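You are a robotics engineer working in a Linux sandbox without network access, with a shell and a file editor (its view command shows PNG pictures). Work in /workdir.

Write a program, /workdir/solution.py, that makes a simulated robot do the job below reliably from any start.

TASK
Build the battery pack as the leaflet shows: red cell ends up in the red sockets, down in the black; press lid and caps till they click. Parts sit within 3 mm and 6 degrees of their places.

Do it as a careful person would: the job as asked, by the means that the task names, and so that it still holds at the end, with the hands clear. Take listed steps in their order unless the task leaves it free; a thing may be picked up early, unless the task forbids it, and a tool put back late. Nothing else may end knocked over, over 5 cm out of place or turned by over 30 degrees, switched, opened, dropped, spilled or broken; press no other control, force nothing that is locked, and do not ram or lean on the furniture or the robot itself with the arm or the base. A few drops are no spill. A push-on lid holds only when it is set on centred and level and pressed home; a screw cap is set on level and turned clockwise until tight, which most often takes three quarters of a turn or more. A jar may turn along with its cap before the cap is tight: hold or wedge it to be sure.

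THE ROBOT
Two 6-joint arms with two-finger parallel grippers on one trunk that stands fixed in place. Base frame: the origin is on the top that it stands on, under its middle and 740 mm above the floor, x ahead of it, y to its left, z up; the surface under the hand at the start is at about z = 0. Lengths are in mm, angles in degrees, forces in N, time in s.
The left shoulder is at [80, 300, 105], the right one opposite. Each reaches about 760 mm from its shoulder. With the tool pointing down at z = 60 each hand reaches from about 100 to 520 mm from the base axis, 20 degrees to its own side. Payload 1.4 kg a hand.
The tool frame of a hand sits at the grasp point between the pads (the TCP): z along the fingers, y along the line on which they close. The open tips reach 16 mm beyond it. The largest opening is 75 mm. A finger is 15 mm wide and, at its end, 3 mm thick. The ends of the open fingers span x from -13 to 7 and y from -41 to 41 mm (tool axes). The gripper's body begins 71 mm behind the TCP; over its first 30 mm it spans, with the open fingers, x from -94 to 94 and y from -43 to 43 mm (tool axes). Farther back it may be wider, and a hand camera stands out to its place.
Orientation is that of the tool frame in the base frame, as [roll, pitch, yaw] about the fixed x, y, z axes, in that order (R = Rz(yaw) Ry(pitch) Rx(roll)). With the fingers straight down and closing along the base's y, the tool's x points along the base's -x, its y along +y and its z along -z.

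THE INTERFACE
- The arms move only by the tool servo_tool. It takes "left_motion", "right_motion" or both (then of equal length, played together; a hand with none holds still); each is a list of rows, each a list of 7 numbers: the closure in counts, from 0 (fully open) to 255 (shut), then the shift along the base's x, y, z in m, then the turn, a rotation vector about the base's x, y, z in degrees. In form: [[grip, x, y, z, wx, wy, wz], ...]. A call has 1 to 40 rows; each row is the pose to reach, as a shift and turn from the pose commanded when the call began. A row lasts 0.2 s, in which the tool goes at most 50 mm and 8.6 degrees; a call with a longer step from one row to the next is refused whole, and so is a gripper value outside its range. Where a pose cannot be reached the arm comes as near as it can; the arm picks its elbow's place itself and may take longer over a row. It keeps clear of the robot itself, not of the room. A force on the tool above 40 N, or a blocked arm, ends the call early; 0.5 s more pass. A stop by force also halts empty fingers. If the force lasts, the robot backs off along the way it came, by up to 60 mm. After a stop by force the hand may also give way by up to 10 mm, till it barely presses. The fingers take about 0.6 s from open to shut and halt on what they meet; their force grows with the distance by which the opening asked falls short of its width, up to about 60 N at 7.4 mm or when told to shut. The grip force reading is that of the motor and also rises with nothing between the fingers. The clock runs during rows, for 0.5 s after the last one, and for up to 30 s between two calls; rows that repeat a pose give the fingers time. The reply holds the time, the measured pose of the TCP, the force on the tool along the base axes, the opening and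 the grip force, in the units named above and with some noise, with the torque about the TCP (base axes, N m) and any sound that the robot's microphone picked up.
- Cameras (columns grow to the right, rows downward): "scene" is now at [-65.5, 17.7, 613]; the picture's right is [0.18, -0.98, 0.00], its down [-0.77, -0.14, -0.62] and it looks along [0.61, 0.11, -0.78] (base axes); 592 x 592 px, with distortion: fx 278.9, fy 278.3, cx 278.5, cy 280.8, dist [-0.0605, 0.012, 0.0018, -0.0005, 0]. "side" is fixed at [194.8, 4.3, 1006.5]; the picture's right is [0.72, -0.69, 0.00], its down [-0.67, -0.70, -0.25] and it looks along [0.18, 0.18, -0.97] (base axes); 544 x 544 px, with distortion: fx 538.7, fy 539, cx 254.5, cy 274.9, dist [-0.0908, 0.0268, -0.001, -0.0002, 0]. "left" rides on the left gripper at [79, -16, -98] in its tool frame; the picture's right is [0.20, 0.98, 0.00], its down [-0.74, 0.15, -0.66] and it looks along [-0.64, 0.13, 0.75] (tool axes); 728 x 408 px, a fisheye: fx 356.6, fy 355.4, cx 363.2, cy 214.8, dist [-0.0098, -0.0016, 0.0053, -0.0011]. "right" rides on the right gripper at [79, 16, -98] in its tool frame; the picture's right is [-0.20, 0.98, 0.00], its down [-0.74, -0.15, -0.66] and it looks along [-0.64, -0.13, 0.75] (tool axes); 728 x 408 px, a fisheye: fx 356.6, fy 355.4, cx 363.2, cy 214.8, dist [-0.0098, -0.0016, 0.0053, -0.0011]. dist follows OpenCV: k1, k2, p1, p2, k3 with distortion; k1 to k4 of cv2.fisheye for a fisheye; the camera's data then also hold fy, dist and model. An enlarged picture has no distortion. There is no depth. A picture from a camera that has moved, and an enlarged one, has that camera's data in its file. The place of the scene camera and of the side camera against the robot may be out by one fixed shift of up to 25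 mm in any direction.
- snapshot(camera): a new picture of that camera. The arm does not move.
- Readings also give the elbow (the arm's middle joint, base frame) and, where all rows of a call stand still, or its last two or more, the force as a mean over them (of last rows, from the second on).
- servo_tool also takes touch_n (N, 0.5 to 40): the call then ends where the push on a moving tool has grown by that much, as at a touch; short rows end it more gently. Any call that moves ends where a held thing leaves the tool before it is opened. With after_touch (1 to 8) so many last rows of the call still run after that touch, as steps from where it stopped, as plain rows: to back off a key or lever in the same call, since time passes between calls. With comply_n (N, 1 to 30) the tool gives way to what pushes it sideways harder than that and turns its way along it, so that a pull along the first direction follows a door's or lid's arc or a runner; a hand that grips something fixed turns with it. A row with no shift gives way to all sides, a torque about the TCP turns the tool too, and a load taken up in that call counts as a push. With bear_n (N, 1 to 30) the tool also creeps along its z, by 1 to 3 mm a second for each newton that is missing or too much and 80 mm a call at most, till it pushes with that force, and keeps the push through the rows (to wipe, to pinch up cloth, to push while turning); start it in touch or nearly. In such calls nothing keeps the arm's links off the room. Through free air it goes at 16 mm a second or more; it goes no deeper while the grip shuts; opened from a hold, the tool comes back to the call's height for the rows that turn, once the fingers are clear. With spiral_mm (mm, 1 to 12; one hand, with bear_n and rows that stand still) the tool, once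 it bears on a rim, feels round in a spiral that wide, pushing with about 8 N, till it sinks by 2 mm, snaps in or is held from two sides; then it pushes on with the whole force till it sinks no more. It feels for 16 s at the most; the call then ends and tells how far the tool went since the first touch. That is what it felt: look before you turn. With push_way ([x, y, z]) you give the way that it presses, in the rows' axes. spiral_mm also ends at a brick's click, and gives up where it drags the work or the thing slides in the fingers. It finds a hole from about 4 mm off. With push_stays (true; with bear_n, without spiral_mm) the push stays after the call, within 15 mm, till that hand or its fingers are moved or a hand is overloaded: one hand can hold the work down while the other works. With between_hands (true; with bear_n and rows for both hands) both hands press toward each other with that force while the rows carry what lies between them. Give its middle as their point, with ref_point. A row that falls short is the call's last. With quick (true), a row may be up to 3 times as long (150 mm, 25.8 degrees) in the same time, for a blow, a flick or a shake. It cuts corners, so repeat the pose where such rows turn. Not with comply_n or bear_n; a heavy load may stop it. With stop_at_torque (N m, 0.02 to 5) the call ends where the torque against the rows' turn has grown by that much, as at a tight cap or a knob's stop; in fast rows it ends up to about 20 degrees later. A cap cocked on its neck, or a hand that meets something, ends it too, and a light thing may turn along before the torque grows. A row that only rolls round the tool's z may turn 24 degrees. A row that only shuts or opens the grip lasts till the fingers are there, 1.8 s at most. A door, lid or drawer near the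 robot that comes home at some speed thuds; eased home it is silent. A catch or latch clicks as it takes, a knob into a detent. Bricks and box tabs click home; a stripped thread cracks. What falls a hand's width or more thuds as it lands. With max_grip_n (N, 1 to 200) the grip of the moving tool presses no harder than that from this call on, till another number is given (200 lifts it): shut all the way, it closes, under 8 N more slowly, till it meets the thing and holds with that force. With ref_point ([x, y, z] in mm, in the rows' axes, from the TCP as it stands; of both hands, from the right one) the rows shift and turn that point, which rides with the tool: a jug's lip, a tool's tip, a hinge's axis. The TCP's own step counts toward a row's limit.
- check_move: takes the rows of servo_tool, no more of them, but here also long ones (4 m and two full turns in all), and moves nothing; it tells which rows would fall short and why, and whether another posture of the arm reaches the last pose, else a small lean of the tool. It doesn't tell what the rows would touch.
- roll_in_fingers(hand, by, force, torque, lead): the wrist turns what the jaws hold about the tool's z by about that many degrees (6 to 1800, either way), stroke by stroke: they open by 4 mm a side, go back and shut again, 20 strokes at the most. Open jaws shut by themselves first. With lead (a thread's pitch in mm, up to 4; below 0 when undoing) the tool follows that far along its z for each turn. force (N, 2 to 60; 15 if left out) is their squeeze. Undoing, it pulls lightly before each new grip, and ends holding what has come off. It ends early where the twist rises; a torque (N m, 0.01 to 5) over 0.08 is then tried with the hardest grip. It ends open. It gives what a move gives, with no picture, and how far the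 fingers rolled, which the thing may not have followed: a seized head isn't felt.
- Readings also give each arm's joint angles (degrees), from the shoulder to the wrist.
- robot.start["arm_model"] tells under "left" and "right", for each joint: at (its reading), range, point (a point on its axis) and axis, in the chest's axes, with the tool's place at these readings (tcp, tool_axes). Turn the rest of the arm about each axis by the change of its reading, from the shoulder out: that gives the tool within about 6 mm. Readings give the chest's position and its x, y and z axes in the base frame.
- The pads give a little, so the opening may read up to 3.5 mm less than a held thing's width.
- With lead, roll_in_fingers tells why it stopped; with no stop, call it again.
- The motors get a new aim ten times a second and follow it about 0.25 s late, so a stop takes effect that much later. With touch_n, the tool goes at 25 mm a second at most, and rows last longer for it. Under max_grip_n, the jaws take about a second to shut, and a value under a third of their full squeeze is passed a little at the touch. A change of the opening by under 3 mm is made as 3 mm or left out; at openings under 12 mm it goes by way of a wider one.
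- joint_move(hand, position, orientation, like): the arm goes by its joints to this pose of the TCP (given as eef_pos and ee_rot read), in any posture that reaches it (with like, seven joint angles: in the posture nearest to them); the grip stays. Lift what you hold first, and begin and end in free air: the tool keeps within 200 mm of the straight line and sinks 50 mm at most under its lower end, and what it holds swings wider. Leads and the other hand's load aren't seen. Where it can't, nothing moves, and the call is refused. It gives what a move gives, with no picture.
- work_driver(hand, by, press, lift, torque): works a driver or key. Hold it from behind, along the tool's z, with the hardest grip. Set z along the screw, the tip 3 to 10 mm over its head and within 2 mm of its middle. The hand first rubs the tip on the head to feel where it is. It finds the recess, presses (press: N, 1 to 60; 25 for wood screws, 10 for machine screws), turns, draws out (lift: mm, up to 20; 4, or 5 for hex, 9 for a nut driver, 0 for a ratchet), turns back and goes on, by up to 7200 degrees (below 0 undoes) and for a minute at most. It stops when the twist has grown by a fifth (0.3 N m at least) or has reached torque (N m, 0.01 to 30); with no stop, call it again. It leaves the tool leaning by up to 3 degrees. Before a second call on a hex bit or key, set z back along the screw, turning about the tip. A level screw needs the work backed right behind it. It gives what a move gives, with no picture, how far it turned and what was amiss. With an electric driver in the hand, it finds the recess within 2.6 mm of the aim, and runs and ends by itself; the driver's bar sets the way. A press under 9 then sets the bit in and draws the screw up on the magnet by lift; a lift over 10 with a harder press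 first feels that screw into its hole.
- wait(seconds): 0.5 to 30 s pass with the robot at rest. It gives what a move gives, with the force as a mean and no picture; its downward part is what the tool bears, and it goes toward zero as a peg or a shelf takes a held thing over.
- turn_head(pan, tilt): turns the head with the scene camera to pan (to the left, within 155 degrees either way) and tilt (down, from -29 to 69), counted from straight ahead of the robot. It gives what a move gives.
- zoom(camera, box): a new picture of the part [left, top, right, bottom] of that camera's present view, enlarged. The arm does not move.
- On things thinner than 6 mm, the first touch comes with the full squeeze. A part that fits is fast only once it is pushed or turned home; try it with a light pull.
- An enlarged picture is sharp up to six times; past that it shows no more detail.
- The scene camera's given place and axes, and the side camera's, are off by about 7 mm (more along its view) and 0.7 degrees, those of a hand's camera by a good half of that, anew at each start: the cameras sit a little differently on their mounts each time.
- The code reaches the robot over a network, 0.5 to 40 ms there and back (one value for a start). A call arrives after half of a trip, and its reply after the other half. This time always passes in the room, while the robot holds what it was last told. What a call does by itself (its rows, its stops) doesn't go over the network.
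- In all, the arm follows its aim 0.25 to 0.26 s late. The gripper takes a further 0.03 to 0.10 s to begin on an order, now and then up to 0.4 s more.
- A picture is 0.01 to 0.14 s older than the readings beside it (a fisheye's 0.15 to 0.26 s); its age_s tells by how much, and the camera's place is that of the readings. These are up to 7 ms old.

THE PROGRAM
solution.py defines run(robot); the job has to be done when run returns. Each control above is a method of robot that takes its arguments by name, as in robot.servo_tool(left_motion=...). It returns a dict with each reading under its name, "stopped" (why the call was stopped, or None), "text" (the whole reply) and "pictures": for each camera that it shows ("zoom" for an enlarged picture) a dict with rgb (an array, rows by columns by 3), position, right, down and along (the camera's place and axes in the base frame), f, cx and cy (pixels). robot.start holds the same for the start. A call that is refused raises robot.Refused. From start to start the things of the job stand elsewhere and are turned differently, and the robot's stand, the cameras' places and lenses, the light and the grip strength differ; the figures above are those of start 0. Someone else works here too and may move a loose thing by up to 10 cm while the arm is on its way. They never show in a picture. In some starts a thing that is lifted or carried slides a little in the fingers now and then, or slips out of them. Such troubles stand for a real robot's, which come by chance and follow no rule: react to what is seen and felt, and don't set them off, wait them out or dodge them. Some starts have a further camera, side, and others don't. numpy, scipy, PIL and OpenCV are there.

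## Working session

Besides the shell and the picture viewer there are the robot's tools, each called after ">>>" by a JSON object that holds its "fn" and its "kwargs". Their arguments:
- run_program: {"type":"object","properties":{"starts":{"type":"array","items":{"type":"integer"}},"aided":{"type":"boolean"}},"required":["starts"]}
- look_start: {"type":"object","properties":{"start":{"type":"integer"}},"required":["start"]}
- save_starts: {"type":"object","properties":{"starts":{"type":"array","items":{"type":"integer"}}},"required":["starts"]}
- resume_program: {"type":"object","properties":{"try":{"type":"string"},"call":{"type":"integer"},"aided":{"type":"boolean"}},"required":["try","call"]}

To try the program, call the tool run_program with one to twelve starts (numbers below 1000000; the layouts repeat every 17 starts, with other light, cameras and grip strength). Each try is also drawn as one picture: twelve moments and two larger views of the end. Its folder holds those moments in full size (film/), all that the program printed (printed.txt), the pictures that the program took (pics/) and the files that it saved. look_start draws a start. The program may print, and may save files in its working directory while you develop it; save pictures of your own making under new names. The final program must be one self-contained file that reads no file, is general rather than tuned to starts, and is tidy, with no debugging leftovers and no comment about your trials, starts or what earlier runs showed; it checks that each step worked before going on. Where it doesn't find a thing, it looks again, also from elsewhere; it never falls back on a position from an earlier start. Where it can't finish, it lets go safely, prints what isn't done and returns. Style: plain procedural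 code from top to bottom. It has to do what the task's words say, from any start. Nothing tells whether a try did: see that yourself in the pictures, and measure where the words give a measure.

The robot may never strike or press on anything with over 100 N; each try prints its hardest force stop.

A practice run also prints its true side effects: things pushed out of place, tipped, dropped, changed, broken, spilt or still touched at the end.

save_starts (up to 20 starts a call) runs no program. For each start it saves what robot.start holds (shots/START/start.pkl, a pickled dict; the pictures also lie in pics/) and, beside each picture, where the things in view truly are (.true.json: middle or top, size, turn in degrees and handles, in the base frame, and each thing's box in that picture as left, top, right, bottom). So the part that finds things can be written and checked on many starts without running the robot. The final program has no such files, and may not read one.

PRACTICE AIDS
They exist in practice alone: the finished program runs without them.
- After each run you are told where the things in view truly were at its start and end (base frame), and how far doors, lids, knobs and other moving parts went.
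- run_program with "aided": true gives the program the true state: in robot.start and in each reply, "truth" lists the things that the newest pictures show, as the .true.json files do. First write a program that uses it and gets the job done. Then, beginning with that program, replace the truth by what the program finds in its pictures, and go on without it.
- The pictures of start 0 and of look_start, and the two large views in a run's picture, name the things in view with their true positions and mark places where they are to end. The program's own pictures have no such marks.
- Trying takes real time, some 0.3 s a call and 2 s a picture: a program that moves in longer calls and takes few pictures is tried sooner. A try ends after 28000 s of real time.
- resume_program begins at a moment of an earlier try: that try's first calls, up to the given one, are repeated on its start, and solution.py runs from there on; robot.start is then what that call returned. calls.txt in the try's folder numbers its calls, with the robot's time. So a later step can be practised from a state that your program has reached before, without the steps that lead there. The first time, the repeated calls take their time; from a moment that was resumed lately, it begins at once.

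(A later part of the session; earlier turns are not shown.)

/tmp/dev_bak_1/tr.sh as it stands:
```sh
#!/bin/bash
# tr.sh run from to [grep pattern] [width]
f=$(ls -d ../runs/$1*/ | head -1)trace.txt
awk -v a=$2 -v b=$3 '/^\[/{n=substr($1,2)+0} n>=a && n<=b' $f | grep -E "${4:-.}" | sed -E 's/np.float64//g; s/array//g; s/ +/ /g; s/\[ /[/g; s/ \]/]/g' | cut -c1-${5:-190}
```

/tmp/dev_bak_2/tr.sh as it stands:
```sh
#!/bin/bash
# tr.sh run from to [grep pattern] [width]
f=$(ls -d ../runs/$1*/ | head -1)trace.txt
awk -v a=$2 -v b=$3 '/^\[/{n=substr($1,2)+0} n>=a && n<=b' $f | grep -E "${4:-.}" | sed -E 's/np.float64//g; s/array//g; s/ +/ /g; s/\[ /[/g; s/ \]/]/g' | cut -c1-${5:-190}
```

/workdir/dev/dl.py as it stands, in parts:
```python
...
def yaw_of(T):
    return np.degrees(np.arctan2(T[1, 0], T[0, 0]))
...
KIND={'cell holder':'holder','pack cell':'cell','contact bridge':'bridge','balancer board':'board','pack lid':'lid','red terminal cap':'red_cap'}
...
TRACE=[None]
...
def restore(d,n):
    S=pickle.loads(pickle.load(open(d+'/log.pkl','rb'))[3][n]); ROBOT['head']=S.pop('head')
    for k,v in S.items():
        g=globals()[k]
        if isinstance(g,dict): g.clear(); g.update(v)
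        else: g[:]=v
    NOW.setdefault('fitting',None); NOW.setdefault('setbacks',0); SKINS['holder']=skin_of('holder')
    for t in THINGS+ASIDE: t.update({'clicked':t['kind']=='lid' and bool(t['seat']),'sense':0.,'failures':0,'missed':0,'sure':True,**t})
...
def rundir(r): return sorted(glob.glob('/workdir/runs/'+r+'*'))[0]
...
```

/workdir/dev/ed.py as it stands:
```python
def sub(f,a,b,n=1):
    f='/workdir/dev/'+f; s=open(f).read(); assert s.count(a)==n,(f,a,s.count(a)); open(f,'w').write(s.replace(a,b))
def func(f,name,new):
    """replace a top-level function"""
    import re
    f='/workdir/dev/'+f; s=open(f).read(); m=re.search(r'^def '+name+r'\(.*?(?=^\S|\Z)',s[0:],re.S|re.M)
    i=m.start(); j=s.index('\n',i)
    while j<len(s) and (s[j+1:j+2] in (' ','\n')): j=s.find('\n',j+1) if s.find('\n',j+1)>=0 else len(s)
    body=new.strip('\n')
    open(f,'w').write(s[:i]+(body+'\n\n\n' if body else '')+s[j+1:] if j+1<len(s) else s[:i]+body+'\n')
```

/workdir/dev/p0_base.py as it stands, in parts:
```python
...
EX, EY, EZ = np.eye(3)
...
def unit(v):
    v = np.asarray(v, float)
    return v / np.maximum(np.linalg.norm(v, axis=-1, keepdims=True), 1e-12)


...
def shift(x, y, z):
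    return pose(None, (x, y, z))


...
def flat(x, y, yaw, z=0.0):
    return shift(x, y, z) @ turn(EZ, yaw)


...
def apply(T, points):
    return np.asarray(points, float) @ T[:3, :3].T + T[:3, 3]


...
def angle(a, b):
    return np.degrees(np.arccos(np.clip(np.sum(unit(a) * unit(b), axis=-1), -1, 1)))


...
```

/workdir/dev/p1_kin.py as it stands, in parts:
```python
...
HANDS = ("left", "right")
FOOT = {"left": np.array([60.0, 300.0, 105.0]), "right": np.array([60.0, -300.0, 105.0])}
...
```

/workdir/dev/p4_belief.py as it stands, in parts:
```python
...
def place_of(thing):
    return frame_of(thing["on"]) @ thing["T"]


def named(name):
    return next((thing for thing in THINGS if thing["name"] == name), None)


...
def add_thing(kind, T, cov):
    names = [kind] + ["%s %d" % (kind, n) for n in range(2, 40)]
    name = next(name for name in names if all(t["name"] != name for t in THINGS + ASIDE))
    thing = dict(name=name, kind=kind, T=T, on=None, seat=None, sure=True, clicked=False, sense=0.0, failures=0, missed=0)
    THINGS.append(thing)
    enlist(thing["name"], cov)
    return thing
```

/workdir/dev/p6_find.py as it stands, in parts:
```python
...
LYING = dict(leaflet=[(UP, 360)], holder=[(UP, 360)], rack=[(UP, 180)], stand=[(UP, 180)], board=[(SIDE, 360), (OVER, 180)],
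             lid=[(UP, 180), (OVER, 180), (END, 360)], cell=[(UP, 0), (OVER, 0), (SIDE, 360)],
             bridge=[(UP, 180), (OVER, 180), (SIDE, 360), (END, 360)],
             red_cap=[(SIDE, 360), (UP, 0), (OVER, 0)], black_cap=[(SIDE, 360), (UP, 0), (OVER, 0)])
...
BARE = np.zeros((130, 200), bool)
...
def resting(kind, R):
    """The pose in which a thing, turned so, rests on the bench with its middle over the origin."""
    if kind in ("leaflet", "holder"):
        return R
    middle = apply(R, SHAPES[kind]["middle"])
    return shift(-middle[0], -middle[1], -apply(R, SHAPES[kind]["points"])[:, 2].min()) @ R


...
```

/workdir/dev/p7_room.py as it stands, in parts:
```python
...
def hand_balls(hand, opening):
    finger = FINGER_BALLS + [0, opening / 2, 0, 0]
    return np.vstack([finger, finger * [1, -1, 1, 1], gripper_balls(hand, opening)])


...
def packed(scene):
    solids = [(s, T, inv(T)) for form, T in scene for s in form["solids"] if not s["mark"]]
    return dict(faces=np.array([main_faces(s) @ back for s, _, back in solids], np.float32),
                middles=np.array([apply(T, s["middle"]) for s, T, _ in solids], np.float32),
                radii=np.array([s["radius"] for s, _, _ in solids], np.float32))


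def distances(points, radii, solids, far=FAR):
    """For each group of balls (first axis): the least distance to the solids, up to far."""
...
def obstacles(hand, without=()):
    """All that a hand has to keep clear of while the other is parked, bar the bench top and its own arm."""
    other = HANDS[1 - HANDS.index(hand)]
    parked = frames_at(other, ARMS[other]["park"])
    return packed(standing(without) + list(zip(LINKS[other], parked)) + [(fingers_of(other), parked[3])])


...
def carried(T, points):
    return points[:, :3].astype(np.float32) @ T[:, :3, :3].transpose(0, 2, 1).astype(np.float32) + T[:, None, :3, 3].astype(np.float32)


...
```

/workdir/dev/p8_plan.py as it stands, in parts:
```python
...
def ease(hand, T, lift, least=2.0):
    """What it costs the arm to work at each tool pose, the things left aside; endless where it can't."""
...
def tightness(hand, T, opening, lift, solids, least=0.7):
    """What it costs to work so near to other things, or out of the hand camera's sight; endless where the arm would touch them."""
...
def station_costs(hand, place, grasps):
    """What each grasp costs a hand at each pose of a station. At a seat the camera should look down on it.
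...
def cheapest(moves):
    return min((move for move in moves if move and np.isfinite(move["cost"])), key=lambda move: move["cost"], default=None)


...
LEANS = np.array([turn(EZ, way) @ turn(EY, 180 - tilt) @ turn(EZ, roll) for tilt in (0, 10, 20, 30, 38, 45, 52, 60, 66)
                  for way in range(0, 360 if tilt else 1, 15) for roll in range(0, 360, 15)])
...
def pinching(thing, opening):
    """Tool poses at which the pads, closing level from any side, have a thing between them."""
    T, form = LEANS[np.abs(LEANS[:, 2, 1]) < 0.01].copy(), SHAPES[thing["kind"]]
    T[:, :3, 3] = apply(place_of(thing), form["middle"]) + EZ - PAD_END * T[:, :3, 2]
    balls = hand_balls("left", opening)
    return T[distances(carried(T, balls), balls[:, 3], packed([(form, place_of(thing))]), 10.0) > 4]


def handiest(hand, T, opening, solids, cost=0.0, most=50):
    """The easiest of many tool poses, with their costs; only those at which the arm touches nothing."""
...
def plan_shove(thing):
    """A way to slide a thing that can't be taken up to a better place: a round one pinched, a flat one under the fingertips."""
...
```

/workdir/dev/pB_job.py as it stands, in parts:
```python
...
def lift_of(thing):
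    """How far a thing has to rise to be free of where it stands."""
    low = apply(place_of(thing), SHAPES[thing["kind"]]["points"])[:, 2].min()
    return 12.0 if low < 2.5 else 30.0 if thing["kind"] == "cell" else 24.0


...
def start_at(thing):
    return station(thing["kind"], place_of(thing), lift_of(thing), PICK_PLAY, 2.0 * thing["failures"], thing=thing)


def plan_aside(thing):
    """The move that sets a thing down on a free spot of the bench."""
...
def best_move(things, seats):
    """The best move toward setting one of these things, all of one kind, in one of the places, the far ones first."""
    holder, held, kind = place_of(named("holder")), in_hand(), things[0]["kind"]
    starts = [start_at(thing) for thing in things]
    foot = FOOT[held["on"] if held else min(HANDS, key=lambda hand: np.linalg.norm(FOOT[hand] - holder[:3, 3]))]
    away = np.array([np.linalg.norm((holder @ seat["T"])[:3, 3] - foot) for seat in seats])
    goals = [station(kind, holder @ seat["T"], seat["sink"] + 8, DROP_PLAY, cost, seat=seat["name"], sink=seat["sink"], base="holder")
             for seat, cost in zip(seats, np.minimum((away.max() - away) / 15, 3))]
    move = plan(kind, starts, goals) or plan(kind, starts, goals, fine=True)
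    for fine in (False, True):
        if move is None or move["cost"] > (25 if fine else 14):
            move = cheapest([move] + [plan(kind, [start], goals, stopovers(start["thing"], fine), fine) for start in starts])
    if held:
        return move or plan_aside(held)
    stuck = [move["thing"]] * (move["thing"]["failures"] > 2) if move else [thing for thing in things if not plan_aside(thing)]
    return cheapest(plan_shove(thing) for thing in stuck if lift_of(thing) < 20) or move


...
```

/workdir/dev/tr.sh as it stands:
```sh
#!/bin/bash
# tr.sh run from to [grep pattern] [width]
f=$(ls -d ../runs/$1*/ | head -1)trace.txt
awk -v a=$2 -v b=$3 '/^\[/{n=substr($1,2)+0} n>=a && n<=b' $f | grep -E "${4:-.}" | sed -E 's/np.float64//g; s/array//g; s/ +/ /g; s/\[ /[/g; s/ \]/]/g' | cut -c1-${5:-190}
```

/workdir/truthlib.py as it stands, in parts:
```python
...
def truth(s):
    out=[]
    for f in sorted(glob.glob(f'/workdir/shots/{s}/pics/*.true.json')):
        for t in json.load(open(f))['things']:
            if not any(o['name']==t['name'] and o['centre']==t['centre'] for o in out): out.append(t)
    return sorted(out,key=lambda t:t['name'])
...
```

```bash
cd /workdir/dev; cat p7_room.py; cat > t34.py <<'E'
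from dl import *
d=rundir('028_start210'); S=pickle.load(open(d+'/log.pkl','rb'))[3]; print(sorted(S)[-8:])
restore(d,703); TRACE[0]=sys.stdout
t=named('red_cap'); print(place_of(t).round(2), t['failures'], t['sense'])
for x in THINGS:
    if not x['seat']: print(x['name'],place_of(x)[:3,3].round(),round(yaw_of(place_of(x))))
print('aside',plan_aside(t)); 
tools=pinching(t,46.); print(len(tools))
for h in HANDS:
    e=ease(h,tools,8); print(h,np.isfinite(e).sum(), [ (round(angle(-EZ,T[:3,2])),round(np.degrees(np.arctan2(T[1,2],T[0,2])))) for T in tools[np.isfinite(e)]])
    k=np.isfinite(e); print(tightness(h,tools[k],46.,8,obstacles(h,('red_cap',))))
print(plan_shove(t))
E
OMP_NUM_THREADS=1 python t34.py
```

```text
# ---------------------------------------------------------------- keeping clear: balls on the arm against solids

FAR = 60.0
WALL = shape([box("any", (-WALL_BEHIND - 200, -WALL_BEHIND), (-1200, 1200), (0, 1000)),
              box("any", (-WALL_BEHIND, 30), (-1200, 1200), (690, 1000))])


def balls_along(a, b, radius, count):
    return np.c_[np.linspace(a, b, count), np.full(count, float(radius))]


def finger_balls():
    """For the finger on the +y side, with its pad at y = 0. The farther from the tip, the more margin they have."""
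    heights, heels, outers = np.array(FINGER)[::-1].T
    balls, z = [], 14.6
    while z > -66:
        heel, inner, outer = np.interp(z, heights, heels), 0.09 + 0.048 * (16 - z), np.interp(z, heights, outers)
        r = (outer - inner) / 2
        y, pitch = inner + r, max(1.7 * r, 3.6)
        balls.append(balls_along((heel + r, y, z), (6.5 - r, y, z), 1.1 * r + 0.02 * (16 - z), int((6.5 - heel - 2 * r) / pitch) + 2))
        z -= pitch
    return np.vstack(balls)


FINGER_BALLS = finger_balls()
ARM_BALLS = (balls_along((0, 0, 120), (0, 0, 264), 55, 4),
             np.vstack([balls_along((-10, 0, 10), (-55, 0, 45), 70, 2), balls_along((-60, 0, 100), (-60, 0, 245), 56, 4)]),
             np.vstack([balls_along((-62, 0, z), (5, 0, z), 48, 3) for z in (45, 80)]))


def gripper_balls(hand, opening):
    y = 17 * SIGN[hand]
    return np.vstack([balls_along((x, -max(opening / 2 + 14, 33), -82), (x, max(opening / 2 + 14, 33), -82), 19, 5)
                      for x in (-83, -57, -31, -5)]
                     + [balls_along((x, -opening / 2 - 14, -61), (x, opening / 2 + 14, -61), 12, 5) for x in (-86, -68)]
                     + [balls_along((-44, 0, -112), (-44, 0, -140), 40, 2), balls_along((-84, -10, -112), (-84, 10, -112), 21, 2),
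                        balls_along((5, 0, -124), (70, y, -116), 13, 5), [[87, y, -108, 20]]])


def hand_balls(hand, opening):
    finger = FINGER_BALLS + [0, opening / 2, 0, 0]
    return np.vstack([finger, finger * [1, -1, 1, 1], gripper_balls(hand, opening)])


def main_faces(s):
    """Fourteen faces that enclose a solid, each as unlike the earlier ones as can be."""
    if "main" not in s:
        flatness = np.sum(np.abs(s["points"] @ s["faces"][:, :3].T + s["faces"][:, 3]) < 1e-3, 0)
        size = np.array([np.ptp(s["points"][np.abs(s["points"] @ f[:3] + f[3]) < 1e-3], axis=0).sum() for f in s["faces"]])
        chosen = [int(np.argmax(size * flatness))]
        while len(chosen) < 14:
            unlike = np.clip(1 - (s["faces"][:, :3] @ s["faces"][chosen, :3].T).max(1), 0, 0.25)
            chosen.append(int(np.argmax(unlike * size)))
        s["main"] = s["faces"][chosen]
    return s["main"]


def packed(scene):
    solids = [(s, T, inv(T)) for form, T in scene for s in form["solids"] if not s["mark"]]
    return dict(faces=np.array([main_faces(s) @ back for s, _, back in solids], np.float32),
                middles=np.array([apply(T, s["middle"]) for s, T, _ in solids], np.float32),
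                radii=np.array([s["radius"] for s, _, _ in solids], np.float32))


def distances(points, radii, solids, far=FAR):
    """For each group of balls (first axis): the least distance to the solids, up to far."""
    flat_points = points.reshape(-1, 3).astype(np.float32)
    out = np.full(len(flat_points), far, np.float32)
    radii = np.broadcast_to(radii, points.shape[:-1]).ravel()
    if len(flat_points):
        low, high = flat_points.min(0), flat_points.max(0)
        reach = solids["radii"] + radii.max() + far
        near = np.linalg.norm(np.clip(solids["middles"], low, high) - solids["middles"], axis=1) < reach
        squares = np.einsum("ij,ij->i", flat_points, flat_points)
        for faces, middle, radius in zip(solids["faces"][near], solids["middles"][near], solids["radii"][near]):
            k = np.flatnonzero(squares - flat_points @ (2 * middle) + middle @ middle < (radii + (radius + far)) ** 2)
            out[k] = np.minimum(out[k], (faces[:, :3] @ flat_points[k].T + faces[:, 3:]).max(0) - radii[k])
    return out.reshape(len(points), -1).min(1, initial=far)


def standing(without=()):
    """All that stands on the bench or behind it, bar the arms."""
    parts = [part for part, t in zip(whole_scene(), THINGS) if t["on"] not in HANDS and t["name"] not in without]
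    return parts + [(STANDS, UP)] + ([(WALL, place_of(named("leaflet")))] if named("leaflet") else [])


def obstacles(hand, without=()):
    """All that a hand has to keep clear of while the other is parked, bar the bench top and its own arm."""
    other = HANDS[1 - HANDS.index(hand)]
    parked = frames_at(other, ARMS[other]["park"])
    return packed(standing(without) + list(zip(LINKS[other], parked)) + [(fingers_of(other), parked[3])])


OWN_LINKS = [packed([(form, np.eye(4))]) for form in LINKS["left"][:2]]


def carried(T, points):
    return points[:, :3].astype(np.float32) @ T[:, :3, :3].transpose(0, 2, 1).astype(np.float32) + T[:, None, :3, 3].astype(np.float32)


def rough_errors(hand):
    e = ERROR[hand]
    return (shift(*FOOT[hand]) @ twist(e[:6]) @ shift(*-FOOT[hand]),
            e[6:12] + e[12:18] * joint_axes(hand, backward(hand, ARMS[hand]["read"])[0])[1])


def postures(hand, T):
    """Joint readings, near enough for planning, at which the tool is truly at T, and the room left in the joints."""
    foot, offsets = rough_errors(hand)
    return backward(hand, inv(foot) @ T, offsets)


def frames_at(hand, Q):
    foot, offsets = rough_errors(hand)
    return foot @ links(hand, Q + offsets)


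def clearance(hand, Q, balls, solids, far=FAR):
    """For many postures: the least distance to anything, and the height of the hand's lowest point."""
    F = frames_at(hand, Q)
    points = np.concatenate([carried(F[:, i], b) for i, b in enumerate(ARM_BALLS + (balls,))], 1)
    radii = np.concatenate([b[:, 3] for b in ARM_BALLS + (balls,)]).astype(np.float32)
    height = (points[..., 2] - radii).min(1)
    clear = np.minimum(distances(points, radii, solids, far), height)
    bulky = balls[balls[:, 3] > 8]
    for i, link in enumerate(OWN_LINKS):
        own = distances(carried(inv(F[:, i]) @ F[:, 3], bulky), bulky[:, 3], link, 12.0) - 4
        clear = np.minimum(clear, np.where(own < 8, own, far))
    return clear, height


def held_by(hand):
    return next((thing for thing in THINGS if thing["on"] == hand), None)


def loaded_balls(hand, opening):
    balls, thing = hand_balls(hand, opening), held_by(hand)
    if thing:
        points = np.vstack([SKINS[thing["kind"]]["points"][:70], SHAPES[thing["kind"]]["points"][::5]])
        balls = np.vstack([balls, np.c_[apply(thing["T"], points), np.ones(len(points))]])
    return balls


def resampled(way, count):
    lengths = np.r_[0, np.cumsum(np.abs(np.diff(way, axis=0) * [1, 1, 0.8, 0.5, 0.5, 0.3]).max(1) + 1e-6)]
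    at = np.linspace(0, 1, count)
    at = 0.5 * at + 0.25 * (1 - np.cos(np.pi * at))
    return np.array([np.interp(at * lengths[-1], lengths, joint) for joint in way.T]).T, lengths[-1]


def route(hand, goal, opening):
    """Postures by way of which the arm gets to a posture: high over the work and well clear of all. None if there are none."""
    rng, here = np.random.default_rng(0), backward(hand, ARMS[hand]["read"])[0]
    balls, solids = loaded_balls(hand, opening), obstacles(hand)
    end_clear, end_height = clearance(hand, np.array([here, goal]), balls, solids)
    ends = frames_at(hand, np.array([here, goal]))[:, 3]
    low, high = LIMITS[hand][0] + 4, LIMITS[hand][1] - 4
    low[2] = 30

    def price(way):
        Q, length = resampled(way, int(np.clip(resampled(way, 2)[1] / 2.5, 8, 45)))
        clear, height = clearance(hand, Q, balls, solids, 40.0)
        T = frames_at(hand, Q)[:, 3]
        away = np.array([np.linalg.norm(T[:, :2, 3] - E[:2, 3], axis=1) + angle(T[:, :3, 1], E[:3, 1]) for E in ends]).T
        must = np.minimum(12, (end_clear + 0.25 * away).min(1) - 1.5)
        near = np.maximum(np.minimum(40, (end_clear + 0.8 * away).min(1)) - clear, 0)
        low_down = np.maximum(np.minimum(110, (end_height + 1.2 * away).min(1)) - height, 0)
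        faults = near.max() + near.mean() + 0.5 * low_down.max() + 1e3 * np.any(clear < must) + 20 * np.maximum(must - clear, 0).sum()
        return faults + 0.15 * length + 0.03 * np.maximum(height - 160, 0).max(), faults

    best = np.array([here, goal])
    cost, faults = price(best)
    for attempt in range(400):
        if faults < (6 if attempt < 25 else 20 if attempt < 70 else 1e3):
            break
        if attempt % 2 and len(best) > 2:
            vias = best[1:-1] + rng.normal(size=(len(best) - 2, 6)) * rng.uniform(2, 10)
        else:
            lift = rng.normal([0, -18, 0, 0, 0, 0], np.array([3, 9, 12, 10, 6, 3]) * (1 + attempt / 60))
            share = np.array([[rng.uniform(0, 0.25)], [rng.uniform(0.75, 1)]])
            vias = here + share * (goal - here) + lift * rng.uniform(0.5, 1.2, (2, 1))
        way = np.vstack([here, np.clip(vias, low, high), goal])
        new_cost, new_faults = price(way)
        if new_cost < cost:
            best, cost, faults = way, new_cost, new_faults
    trace("route", hand, "attempts", attempt, "faults", round(float(faults)), "ends", end_clear)
    return best if faults < 1e3 else None
[635, 638, 653, 677, 700, 703, 704, 705]
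[[  0.     0.92   0.39 637.99]
 [ -0.01   0.39  -0.92   6.79]
 [ -1.    -0.     0.01   8.64]
 [  0.     0.     0.     1.  ]] 0 1.2882096258975388
leaflet [432. 252.  -0.] -95
holder [368.  28.   0.] 5
rack [138. 126.  -0.] -178
stand [584. 129.  -0.] -1
red_cap [638.   7.   9.] -71
aside None
408
left 0 []
[]
right 0 []
[]
None
```

```bash
cd /workdir/dev; cat p1_kin.py | sed -n 1,72p; cat > t35.py <<'E'
from dl import *
D={}
for s in range(17):
    for t in truth(s):
        if t['name'] in KIND:
            c=np.array(t['centre'][:2]); D.setdefault(KIND[t['name']],[]).append((round(min(np.linalg.norm(c-FOOT[h][:2]) for h in HANDS)),s))
for k,v in D.items(): print(k,sorted(v)[-8:],'min',sorted(v)[:3])
E
OMP_NUM_THREADS=1 python t35.py
```

```text
# ---------------------------------------------------------------- the arms' kinematics
# Joints as used here: swing, shoulder, elbow, wrist pitch, wrist yaw, roll; alike for both arms.

HANDS = ("left", "right")
FOOT = {"left": np.array([60.0, 300.0, 105.0]), "right": np.array([60.0, -300.0, 105.0])}
SIGN = {"left": -1.0, "right": 1.0}
SHOULDER_OUT, UPPER_ARM, FOREARM, FOREARM_UP, WRIST = 20.0, 264.0, 245.0, 60.0, 73.95
TCP_AT = np.array([44.0, 0.0, 166.3])
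STRETCH_MARGIN = 5.0
LIMITS = {"left": np.array([[-173, -88, 2, -88, -88, -118], [148, 118, 175, 88, 88, 118]], float),
          "right": np.array([[-148, -88, 2, -88, -88, -118], [173, 118, 175, 88, 88, 118]], float)}


def pose_of(hand, reading):
    return pose(Rotation.from_euler("xyz", reading[hand + "_ee_rot"], degrees=True).as_matrix(),
                reading[hand + "_eef_pos"])


def spin(axis, degrees):
    a = np.radians(degrees)
    R = np.zeros(np.shape(a) + (3, 3))
    i, j = (axis + 1) % 3, (axis + 2) % 3
    R[..., axis, axis] = 1
    R[..., i, i] = R[..., j, j] = np.cos(a)
    R[..., j, i] = np.sin(a)
    R[..., i, j] = -R[..., j, i]
    return R


def links(hand, q):
    """Frames of upper arm, forearm, wrist and tool, for one or many postures."""
    q = np.asarray(q, float)
    F = np.zeros(q.shape[:-1] + (4, 4, 4))
    F[..., 3, 3] = 1
    R = spin(2, q[..., 0])
    p = FOOT[hand] + R[..., 0] * SHOULDER_OUT
    for i, step in enumerate(([0, 0, UPPER_ARM], [-FOREARM_UP, 0, FOREARM], [0, 0, WRIST])):
        R = R @ spin(1, q[..., i + 1])
        F[..., i, :3, :3], F[..., i, :3, 3] = R, p
        p = p + R @ np.array(step, float)
    R = R @ spin(0, q[..., 4]) @ spin(2, q[..., 5])
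    F[..., 3, :3, :3], F[..., 3, :3, 3] = R, p + R @ TCP_AT
    return F


def forward(hand, q):
    return links(hand, q)[..., 3, :, :]


def backward(hand, T, offsets=np.zeros(6)):
    """Postures for one or many tool poses, and the degrees left to the nearest limit (below 0: out of reach)."""
    R = T[..., :3, :3]
    w = T[..., :3, 3] - R @ TCP_AT - FOOT[hand]
    swing = np.degrees(np.arctan2(w[..., 1], w[..., 0]))
    M = spin(2, -swing) @ R
    yaw = np.degrees(np.arcsin(np.clip(-M[..., 1, 2], -1, 1)))
    roll = np.degrees(np.arctan2(M[..., 1, 0], M[..., 1, 1]))
    pitch = np.arctan2(M[..., 0, 2], M[..., 2, 2])
    x = np.hypot(w[..., 0], w[..., 1]) - SHOULDER_OUT - WRIST * np.sin(pitch)
    z = w[..., 2] - WRIST * np.cos(pitch)
    fore = np.hypot(FOREARM, FOREARM_UP)
    c = (x * x + z * z - UPPER_ARM ** 2 - fore ** 2) / (2 * UPPER_ARM * fore)
    bend = np.arccos(np.clip(c, -1, 1))
    shoulder = np.degrees(np.arctan2(x, z) - np.arctan2(fore * np.sin(bend), UPPER_ARM + fore * np.cos(bend)))
    elbow = np.degrees(bend + np.arctan2(FOREARM_UP, FOREARM))
    q = np.stack([swing, shoulder, elbow, wrap(np.degrees(pitch) - shoulder - elbow), yaw, roll], -1) - offsets
    room = np.minimum(q - LIMITS[hand][0], LIMITS[hand][1] - q).min(-1)
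    slack = (UPPER_ARM + fore) * (1 - np.cos(np.maximum(bend - np.radians(max(offsets[2], 0)), 0) / 2))
    room = np.minimum(room, np.where(c > 1, -10 - 100 * (c - 1), (slack - STRETCH_MARGIN) / 2))
    return q, np.minimum(room, (np.hypot(w[..., 0], w[..., 1]) - 30) / 4)

board [(418, 13), (421, 8), (428, 14), (442, 3), (455, 2), (466, 16), (583, 11), (640, 12)] min [(166, 0), (214, 9), (222, 5)]
holder [(345, 14), (359, 4), (373, 5), (395, 1), (401, 6), (410, 7), (414, 12), (429, 10)] min [(224, 15), (299, 16), (300, 2)]
bridge [(612, 6), (623, 12), (642, 6), (651, 13), (660, 13), (669, 11), (675, 6), (729, 12)] min [(115, 15), (119, 0), (145, 5)]
cell [(624, 2), (625, 2), (636, 14), (653, 2), (662, 2), (670, 7), (680, 0), (706, 2)] min [(119, 9), (139, 9), (152, 11)]
lid [(276, 10), (292, 7), (300, 9), (303, 16), (342, 0), (392, 15), (399, 6), (447, 12)] min [(136, 5), (144, 4), (145, 8)]
red_cap [(401, 14), (441, 11), (448, 8), (528, 4), (611, 12), (635, 6), (643, 13), (656, 9)] min [(217, 3), (255, 5), (276, 16)]
```

```bash
cd /workdir/dev; grep -n 'FINGER =' -A3 p2_shapes.py; grep -n 'LYING' -A6 p6_find.py | head -40; cat > t36.py <<'E'
from dl import *
d=rundir('028_start210'); restore(d,703)
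keep=[t for t in THINGS if t['kind']=='stand']; THINGS[:]=keep; keep[0]['T']=flat(300,500,0); BARE[:]=1
for h in HANDS: ERROR[h][:]=0
def ok(kind,R,r,yaw):
    a=np.radians(-15); t=add_thing(kind,flat(60+r*np.cos(a),-300+r*np.sin(a),yaw-15)@resting(kind,R),np.eye(6))
    s=start_at(t); g=GRASPS[kind][1]; e=station_costs('right',s,g); 
    out='.'
    if np.isfinite(e).any():
        i,j=np.nonzero(np.isfinite(e)); k=np.argsort(e[i,j])[:200]; i,j=i[k],j[k]
        if any(np.isfinite(tightness('right',(s['poses'][i]@g['T'][j])[g['width'][j]==w],w+10,12,obstacles('right',(t['name'],)))).any() for w in np.unique(g['width'][j])): out='G'
    if out=='.':
        m=plan_shove(t)
        if m: out='p' if m['opening'] else 'd'
    THINGS.remove(t); return out
rs=range(600,761,20); print(list(rs))
for kind in sys.argv[1:]:
  for i,(R,period) in enumerate(LYING[kind][:3]):
    if kind in('board','lid','bridge') and i: continue
    for yaw in (0,30,60,90) if period else (0,): print(kind,i,yaw,' '.join(ok(kind,R,r,yaw) for r in rs),flush=True)
E
OMP_NUM_THREADS=1 python t36.py red_cap cell bridge board
```

```text
157:FINGER = ((16, -6.2, 3.17), (-10.4, -29.7, 7.67), (-53.8, -68.5, 25.4), (-71, -95, 25.4))
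158-
159-
160-def link_shapes(hand):
10:LYING = dict(leaflet=[(UP, 360)], holder=[(UP, 360)], rack=[(UP, 180)], stand=[(UP, 180)], board=[(SIDE, 360), (OVER, 180)],
11-             lid=[(UP, 180), (OVER, 180), (END, 360)], cell=[(UP, 0), (OVER, 0), (SIDE, 360)],
12-             bridge=[(UP, 180), (OVER, 180), (SIDE, 360), (END, 360)],
13-             red_cap=[(SIDE, 360), (UP, 0), (OVER, 0)], black_cap=[(SIDE, 360), (UP, 0), (OVER, 0)])
14-FIXTURES = ("leaflet", "holder", "rack", "stand")
15-WALL_BEHIND, STAND_FLOOR = 225.0, 6.0
16-BARE = np.zeros((130, 200), bool)
--
168:        for number, (R, period) in enumerate(LYING[kind][2:] if floor and kind == "cell" else LYING[kind]):
169-            rest = resting(kind, R)
170-            rest = shift(*-apply(rest, form["middle"])[:2], floor) @ rest
171-            seeds = seeds_of(pic, votes, kind, DECK if kind == "holder" else apply(rest, form["middle"])[2])
172-            if floor and len(seeds):
173-                seeds = seeds[distances(at_height(seeds, 19)[:, None], 0.0, blocks) < -2]
174-            for T in best_turns(pic, votes, kind, rest, period, seeds):
[600, 620, 640, 660, 680, 700, 720, 740, 760]
red_cap 0 0 G G G G . . . . .
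red_cap 0 30 G G G p . . . . .
red_cap 0 60 p p p p . . . . .
red_cap 0 90 p p p p . . . . .
red_cap 1 0 G G G G G . . . .
red_cap 2 0 G G G G G . . . .
cell 0 0 G G G G G G G . .
cell 1 0 G G G G G G G . .
cell 2 0 G G G G G G . . .
cell 2 30 G G G G . . . . .
cell 2 60 p p . . . . . . .
cell 2 90 . . . . . . . . .
bridge 0 0 G G G G G d d d d
bridge 0 30 G G G G d d d d d
bridge 0 60 G G G G d d d d d
bridge 0 90 G G G G G G d d d
board 0 0 G G G G d d d . .
board 0 30 G G G d d d d . .
board 0 60 d d d d d d d . .
board 0 90 d d d d d d d d .
```

```bash
cd /workdir/dev; python - <<'E'
from ed import *
s=open('p8_plan.py').read()
s+='''

def raking(thing, beyond):
    """Tool poses at which the back of a shut finger lies on top of a thing, with its tip so far beyond the middle."""
    T, form = LEANS[(np.abs(LEANS[:, 2, 0]) < 0.01) & (LEANS[:, 2, 2] > -0.55)].copy(), SHAPES[thing["kind"]]
    balls, own = hand_balls("left", 0.0), packed([(form, place_of(thing))])
    T[:, :3, 3] = apply(place_of(thing), form["middle"]) + beyond * unit(T[:, :3, 2] * [1, 1, 0]) - 16 * T[:, :3, 2] + 50 * EZ
    for _ in range(5):
        T[:, 2, 3] -= distances(carried(T, balls), balls[:, 3], own)
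    return T


def plan_rake(thing):
    """A way to roll a round thing nearer that is too far off to be pinched. It goes half as far as the finger on it."""
    found, spot = [], place_of(thing)[:3, 3]
    for hand in HANDS:
        solids = obstacles(hand, (thing["name"],))
        for beyond in (20, 28, 36, 44):
            for tool, cost in zip(*handiest(hand, raking(thing, beyond), 0.0, solids)):
                slide = (18 - 2 * beyond) * unit(tool[:3, 2] * [1, 1, 0])
                end = (shift(*slide) @ tool)[None]
                cost += tightness(hand, end, 0.0, 8, solids)[0] + np.linalg.norm((spot + slide - FOOT[hand])[:2]) / 5
                if np.isfinite(ease(hand, end, 8)[0]):
                    found.append(dict(cost=cost, hand=hand, thing=thing, tool=tool, slide=slide, opening=0.0))
    return cheapest(found)
'''
open('p8_plan.py','w').write(s)
sub('pB_job.py','''    return cheapest(plan_shove(thing) for thing in stuck if lift_of(thing) < 20) or move
''','''    stuck = [thing for thing in stuck if lift_of(thing) < 20]
    return cheapest(map(plan_shove, stuck)) or move or cheapest(plan_rake(thing) for thing in stuck if kind in ROUND)
''')
sub('t36.py',"""        if m: out='p' if m['opening'] else 'd'
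""","""        if m: out='p' if m['opening'] else 'd'
        elif kind in ROUND:
            m=plan_rake(t)
            if m: out='r%d'%np.linalg.norm(m['slide'])
""")
E
grep -n 'def unit' -A4 p0_base.py; OMP_NUM_THREADS=1 python t36.py red_cap cell; ./tr.sh 028_start227 556 596 'drive|dragging|TRUTH b' 170 | grep -v 'rows 3 ' | head -40
```

```text
11:def unit(v):
12-    v = np.asarray(v, float)
13-    return v / np.maximum(np.linalg.norm(v, axis=-1, keepdims=True), 1e-12)
14-
15-
[600, 620, 640, 660, 680, 700, 720, 740, 760]
red_cap 0 0 G G G G r70 r70 r70 r22 .
red_cap 0 30 G G G p r70 r70 r70 r22 .
red_cap 0 60 p p p p r70 r70 r70 r22 .
red_cap 0 90 p p p p r70 r70 r70 r22 .
red_cap 1 0 G G G G G r70 r70 r22 .
red_cap 2 0 G G G G G r70 r70 r22 .
cell 0 0 G G G G G G G r22 .
cell 1 0 G G G G G G G r22 .
cell 2 0 G G G G G G r70 r22 .
cell 2 30 G G G G r70 r70 r70 r22 .
cell 2 60 p p r70 r70 r70 r70 r70 r22 .
cell 2 90 r70 r70 r70 r70 r70 r70 r70 r22 .
 TRUTH bridge 4 err [0.1 -6.5 -0.8] true [685.0, -45.0, 12.0] tilt 0
[560] drive right rows 6 off [0.25 -0.22 0.] [1.6 -0.59 0.66] F [-5.2 -1. 0.1] w 0.0 {'touch_n': 20.0} 
[561] drive right rows 7 off [3.4 -5.51 -0.05] [17.39 6.66 28.04] F [-0.7 0.5 7.5] w 0.0 
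[561] dragging [-0.13 -1.19 -3.67] bridge 4
 TRUTH bridge 4 err [-0.9 -6.5 -0.8] true [686.0, -45.0, 12.0] tilt 0
[562] dragging [1.91 0.5 -2.82] bridge 4
 TRUTH bridge 4 err [4.1 -4.5 -0.8] true [681.0, -47.0, 12.0] tilt 0
[563] dragging [1.31 -0.04 -2.27] bridge 4
 TRUTH bridge 4 err [8.1 -2.5 -0.8] true [677.0, -49.0, 12.0] tilt 0
[564] dragging [-3.25 -2.52 -11.06] bridge 4
 TRUTH bridge 4 err [8.1 -2.5 -0.8] true [677.0, -49.0, 12.0] tilt 0
[565] drive right rows 8 off [-0. 0.01 0.] [0.96 -0.42 -1.52] F [-0.8 0.3 -1.1] w 0.0 
[566] drive right rows 6 off [0.01 -0.02 -0.] [1.68 -0.34 -2.55] F [0.7 0.4 -1.2] w 0.0 
 TRUTH bridge 4 err [0.7 -6.4 -0.9] true [677.0, -49.0, 12.0] tilt 0
[569] drive right rows 27 off [0.41 0.06 0.2] [0.63 -0.41 0.45] F [-3.6 -1. -0.7] w 0.0 
 TRUTH bridge 4 err [-0.1 -6.4 -0.8] true [677.0, -49.0, 12.0] tilt 0
[579] drive right rows 6 off [0.06 -0.13 -0.06] [-0.21 -0.5 1.85] F [-6.4 -2. -0.7] w 0.0 {'touch_n': 20.0} 
[580] drive right rows 7 off [2.59 -4.91 -0.37] [15.28 6.78 24.22] F [3.4 0.1 7.9] w 0.0 
[580] dragging [-2.03 -1.32 -3.71] bridge 4
 TRUTH bridge 4 err [-3.1 -7.4 -0.8] true [680.0, -48.0, 12.0] tilt 0
[581] dragging [1.14 1.59 -3.04] bridge 4
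 TRUTH bridge 4 err [3.9 -5.4 -0.8] true [673.0, -50.0, 12.0] tilt 0
[582] dragging [0.23 0.43 -2.6] bridge 4
 TRUTH bridge 4 err [14.9 1.6 -0.8] true [662.0, -57.0, 12.0] tilt 0
[583] dragging [0.93 1.33 -2.49] bridge 4
 TRUTH bridge 4 err [23.9 6.6 -0.8] true [653.0, -62.0, 12.0] tilt 0
[584] dragging [0.53 1.46 -2.27] bridge 4
 TRUTH bridge 4 err [33.9 12.6 -0.8] true [643.0, -68.0, 12.0] tilt 0
[585] dragging [0.33 0.47 -2.55] bridge 4
 TRUTH bridge 4 err [44.9 19.6 -0.8] true [632.0, -75.0, 12.0] tilt 0
[586] dragging [0.34 0.79 -1.94] bridge 4
 TRUTH bridge 4 err [54.9 25.6 -0.8] true [622.0, -81.0, 12.0] tilt 0
[587] dragging [0.55 0.89 -1.95] bridge 4
 TRUTH bridge 4 err [64.9 31.6 -0.8] true [612.0, -87.0, 12.0] tilt 0
[588] dragging [0.66 0.3 -1.87] bridge 4
 TRUTH bridge 4 err [74.9 38.6 -0.8] true [602.0, -94.0, 12.0] tilt 0
[589] dragging [0.77 0.81 -1.69] bridge 4
 TRUTH bridge 4 err [84.9 43.6 -0.8] true [592.0, -99.0, 12.0] tilt 0
[590] dragging [0.89 1.01 -1.71] bridge 4
 TRUTH bridge 4 err [94.9 49.6 -0.8] true [582.0, -105.0, 12.0] tilt 0
```

```bash
cd /workdir/dev; ./tr.sh 028_start221 585 835 'MOVE|not |lower |before lowering|TRUTH red|after rel|route' 175 | head -90
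```

```text
[590] before lowering red_cap [0.51 2.7 2.37 0.5 0.5 0.51]
 TRUTH red_cap err [-1.6 0.6 -0.9] true [228.0, -74.0, 13.0] tilt 90
[591] lower -2.0 left -1.4 [0.8 0.7 3.4]
[595] after release red_cap True 0.09
 TRUTH red_cap err [-1.9 0.8 -0.4] true [228.0, -73.0, 9.0] tilt 90
[595] MOVE right red_cap None [224.92 -74.89 8.63] -> red cap at (-107, -18) [431.08 82.12 36.72] tilt 30 60 grasp [-10.83 0. 9.25]
[595] route right attempts 15 faults 5 ends [34.76 31.61]
 TRUTH red_cap err [-1.9 0.5 -0.3] true [228.0, -73.0, 9.0] tilt 90
[608] MOVE right red_cap right [225.57 -73.29 20.7] -> red cap at (-107, -18) [431.24 82.51 36.73] tilt 30 60 grasp [-11.59 -0.03 9.34]
[608] route right attempts 25 faults 13 ends [10.63 16.92]
[617] not placed red_cap
 TRUTH red_cap err [-0.9 1.2 0.1] true [433.0, 84.0, 52.0] tilt 1
[619] MOVE right red_cap right [423.96 64.53 78.78] -> red cap at (-107, -18) [431.26 82.28 36.74] tilt 60 60 grasp [-11.33 -0.01 8.72]
[619] route right attempts 0 faults 0 ends [15.23 16.65]
[627] not placed red_cap
 TRUTH red_cap err [-0.7 1.5 0.6] true [433.0, 84.0, 53.0] tilt 1
[629] MOVE right red_cap right [424.66 61.95 73.08] -> red cap at (-107, -18) [431.22 82.34 36.74] tilt 59 59 grasp [-11.48 0.11 8.63]
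[629] route right attempts 0 faults 1 ends [18.22 16.58]
[643] not placed red_cap
 TRUTH red_cap err [-0.1 1.5 0.4] true [433.0, 84.0, 50.0] tilt 2
[645] MOVE right red_cap right [423.41 63.08 73.06] -> None [165.01 -15.01 9.05] tilt 59 32 grasp [-11.31 0.13 8.87]
[645] route right attempts 25 faults 7 ends [16.63 23.]
[662] before lowering red_cap [0.94 0.88 0.83 0.5 0.88 1.49]
 TRUTH red_cap err [-2.2 2.3 -0.3] true [168.0, -15.0, 12.0] tilt 91
[663] lower -2.0 left -0.5 [-2.2 -1.7 0.1]
[667] after release red_cap True 0.3
 TRUTH red_cap err [-1.8 1. -0.] true [168.0, -11.0, 9.0] tilt 89
[667] MOVE right red_cap None [164.83 -13.53 8.95] -> red cap at (-107, -18) [431.03 81.48 36.75] tilt 29 60 grasp [-10.83 0. 9.25]
[667] route right attempts 0 faults 2 ends [31.08 31.61]
 TRUTH red_cap err [-1.9 0.9 -0.2] true [168.0, -11.0, 9.0] tilt 89
[678] MOVE right red_cap right [164.68 -13.43 19.58] -> red cap at (-107, -18) [431.1 81.49 36.75] tilt 29 60 grasp [-11.65 -0.04 9.15]
[678] route right attempts 18 faults 3 ends [8.9 17.12]
[687] not placed red_cap
 TRUTH red_cap err [0.4 0.9 0.1] true [430.0, 86.0, 53.0] tilt 0
[689] MOVE right red_cap right [423.13 62.74 76.8] -> red cap at (-107, -18) [431.09 81.59 36.76] tilt 60 60 grasp [-11.56 -0.02 8.77]
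[689] route right attempts 0 faults 0 ends [16.22 17.07]
[703] not placed red_cap
 TRUTH red_cap err [-0.3 1.2 -0.1] true [432.0, 85.0, 49.0] tilt 1
[705] MOVE right red_cap right [424.23 60.7 73.95] -> red cap at (-107, -18) [431.07 81.59 36.76] tilt 60 59 grasp [-11.13 0.11 8.87]
[705] route right attempts 0 faults 0 ends [18.62 16.5]
[718] not placed red_cap
 TRUTH red_cap err [-0.5 1. 0.4] true [433.0, 84.0, 48.0] tilt 1
[720] MOVE right red_cap right [425.97 61.05 76.13] -> None [165.01 -15.01 9.05] tilt 59 31 grasp [-11.13 0.12 8.81]
[720] route right attempts 14 faults 6 ends [18.93 23.]
[733] before lowering red_cap [0.94 0.69 0.67 0.49 0.85 1.49]
 TRUTH red_cap err [-1.7 0.5 -0.5] true [168.0, -12.0, 13.0] tilt 91
[734] lower -2.0 left -0.0 [-0.8 -0.9 2.]
[738] after release red_cap True 0.19
 TRUTH red_cap err [-1.5 1.5 -0.] true [167.0, -12.0, 9.0] tilt 89
[738] MOVE right red_cap None [164.48 -14.24 8.96] -> red cap at (-107, -18) [431.35 81.2 36.77] tilt 29 60 grasp [-10.83 0. 9.25]
[738] route right attempts 0 faults 2 ends [31.75 31.6]
 TRUTH red_cap err [-1.7 1.5 -0.2] true [167.0, -12.0, 9.0] tilt 89
[749] MOVE right red_cap right [162.53 -15.82 19.57] -> red cap at (-107, -18) [431.45 81.19 36.77] tilt 28 60 grasp [-10.81 0.05 8.06]
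[749] route right attempts 18 faults 2 ends [8.93 16.42]
[752] not ready high red_cap
 TRUTH red_cap err [-0.2 1.3 -0.4] true [425.0, 63.0, 77.0] tilt 0
[753] MOVE right red_cap right [423.85 60.51 76.62] -> red cap at (-107, -18) [431.45 81.19 36.77] tilt 60 60 grasp [-10.82 0.05 8.06]
[753] route right attempts 0 faults 1 ends [15.47 16.43]
[755] not ready high red_cap
 TRUTH red_cap err [0.1 1.1 0.5] true [424.0, 63.0, 76.0] tilt 1
[756] MOVE right red_cap right [422.91 60.51 76.57] -> red cap at (-107, -18) [431.45 81.2 36.78] tilt 60 60 grasp [-10.83 0.05 8.05]
[756] route right attempts 0 faults 1 ends [15.82 16.44]
[764] not placed red_cap
 TRUTH red_cap err [-0.3 0.6 -0.1] true [432.0, 85.0, 53.0] tilt 2
[766] MOVE right red_cap right [421.67 62.05 74.82] -> None [224.99 -74.99 9.05] tilt 60 31 grasp [-10.1 -0.02 8.02]
[766] route right attempts 25 faults 15 ends [14.92 23.]
[781] before lowering red_cap [0.89 0.62 0.56 0.51 1.03 1.48]
 TRUTH red_cap err [-2.4 0.4 -0.] true [228.0, -72.0, 12.0] tilt 94
[782] lower -2.0 left 0.7 [0.8 0.9 0.]
[786] after release red_cap True 0.07
 TRUTH red_cap err [-2.9 1. -0.2] true [229.0, -72.0, 9.0] tilt 89
[786] MOVE right red_cap None [225.14 -74.92 8.83] -> red cap at (-107, -18) [431.41 81.02 36.79] tilt 28 60 grasp [-10.83 0. 9.25]
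[786] route right attempts 0 faults 1 ends [30.81 31.6]
 TRUTH red_cap err [-2.9 1. -0.6] true [229.0, -72.0, 9.0] tilt 89
[796] MOVE right red_cap right [224.05 -76.13 19.23] -> red cap at (-107, -18) [431.44 80.99 36.8] tilt 28 60 grasp [-10.93 0.02 10.11]
[796] route right attempts 25 faults 13 ends [9.08 16.56]
[812] before lowering red_cap [0.61 0.2 0.24 0.36 0.83 0.51]
 TRUTH red_cap err [-0.3 2.2 -0.2] true [433.0, 83.0, 49.0] tilt 1
[813] lower 3.0 left 6.7 [-1.8 -1.2 3.8]
[814] lower -1.0 left 1.1 [0.6 0.8 1.6]
[818] after release red_cap True 0.14
 TRUTH red_cap err [-0.3 0.4 0.2] true [433.0, 85.0, 37.0] tilt 0
[818] MOVE press red_cap
[819] route right attempts 9 faults 3 ends [19.56 17.33]
 TRUTH red_cap err [-0.4 -0.3 -0.2] true [433.0, 85.0, 37.0] tilt 0
```

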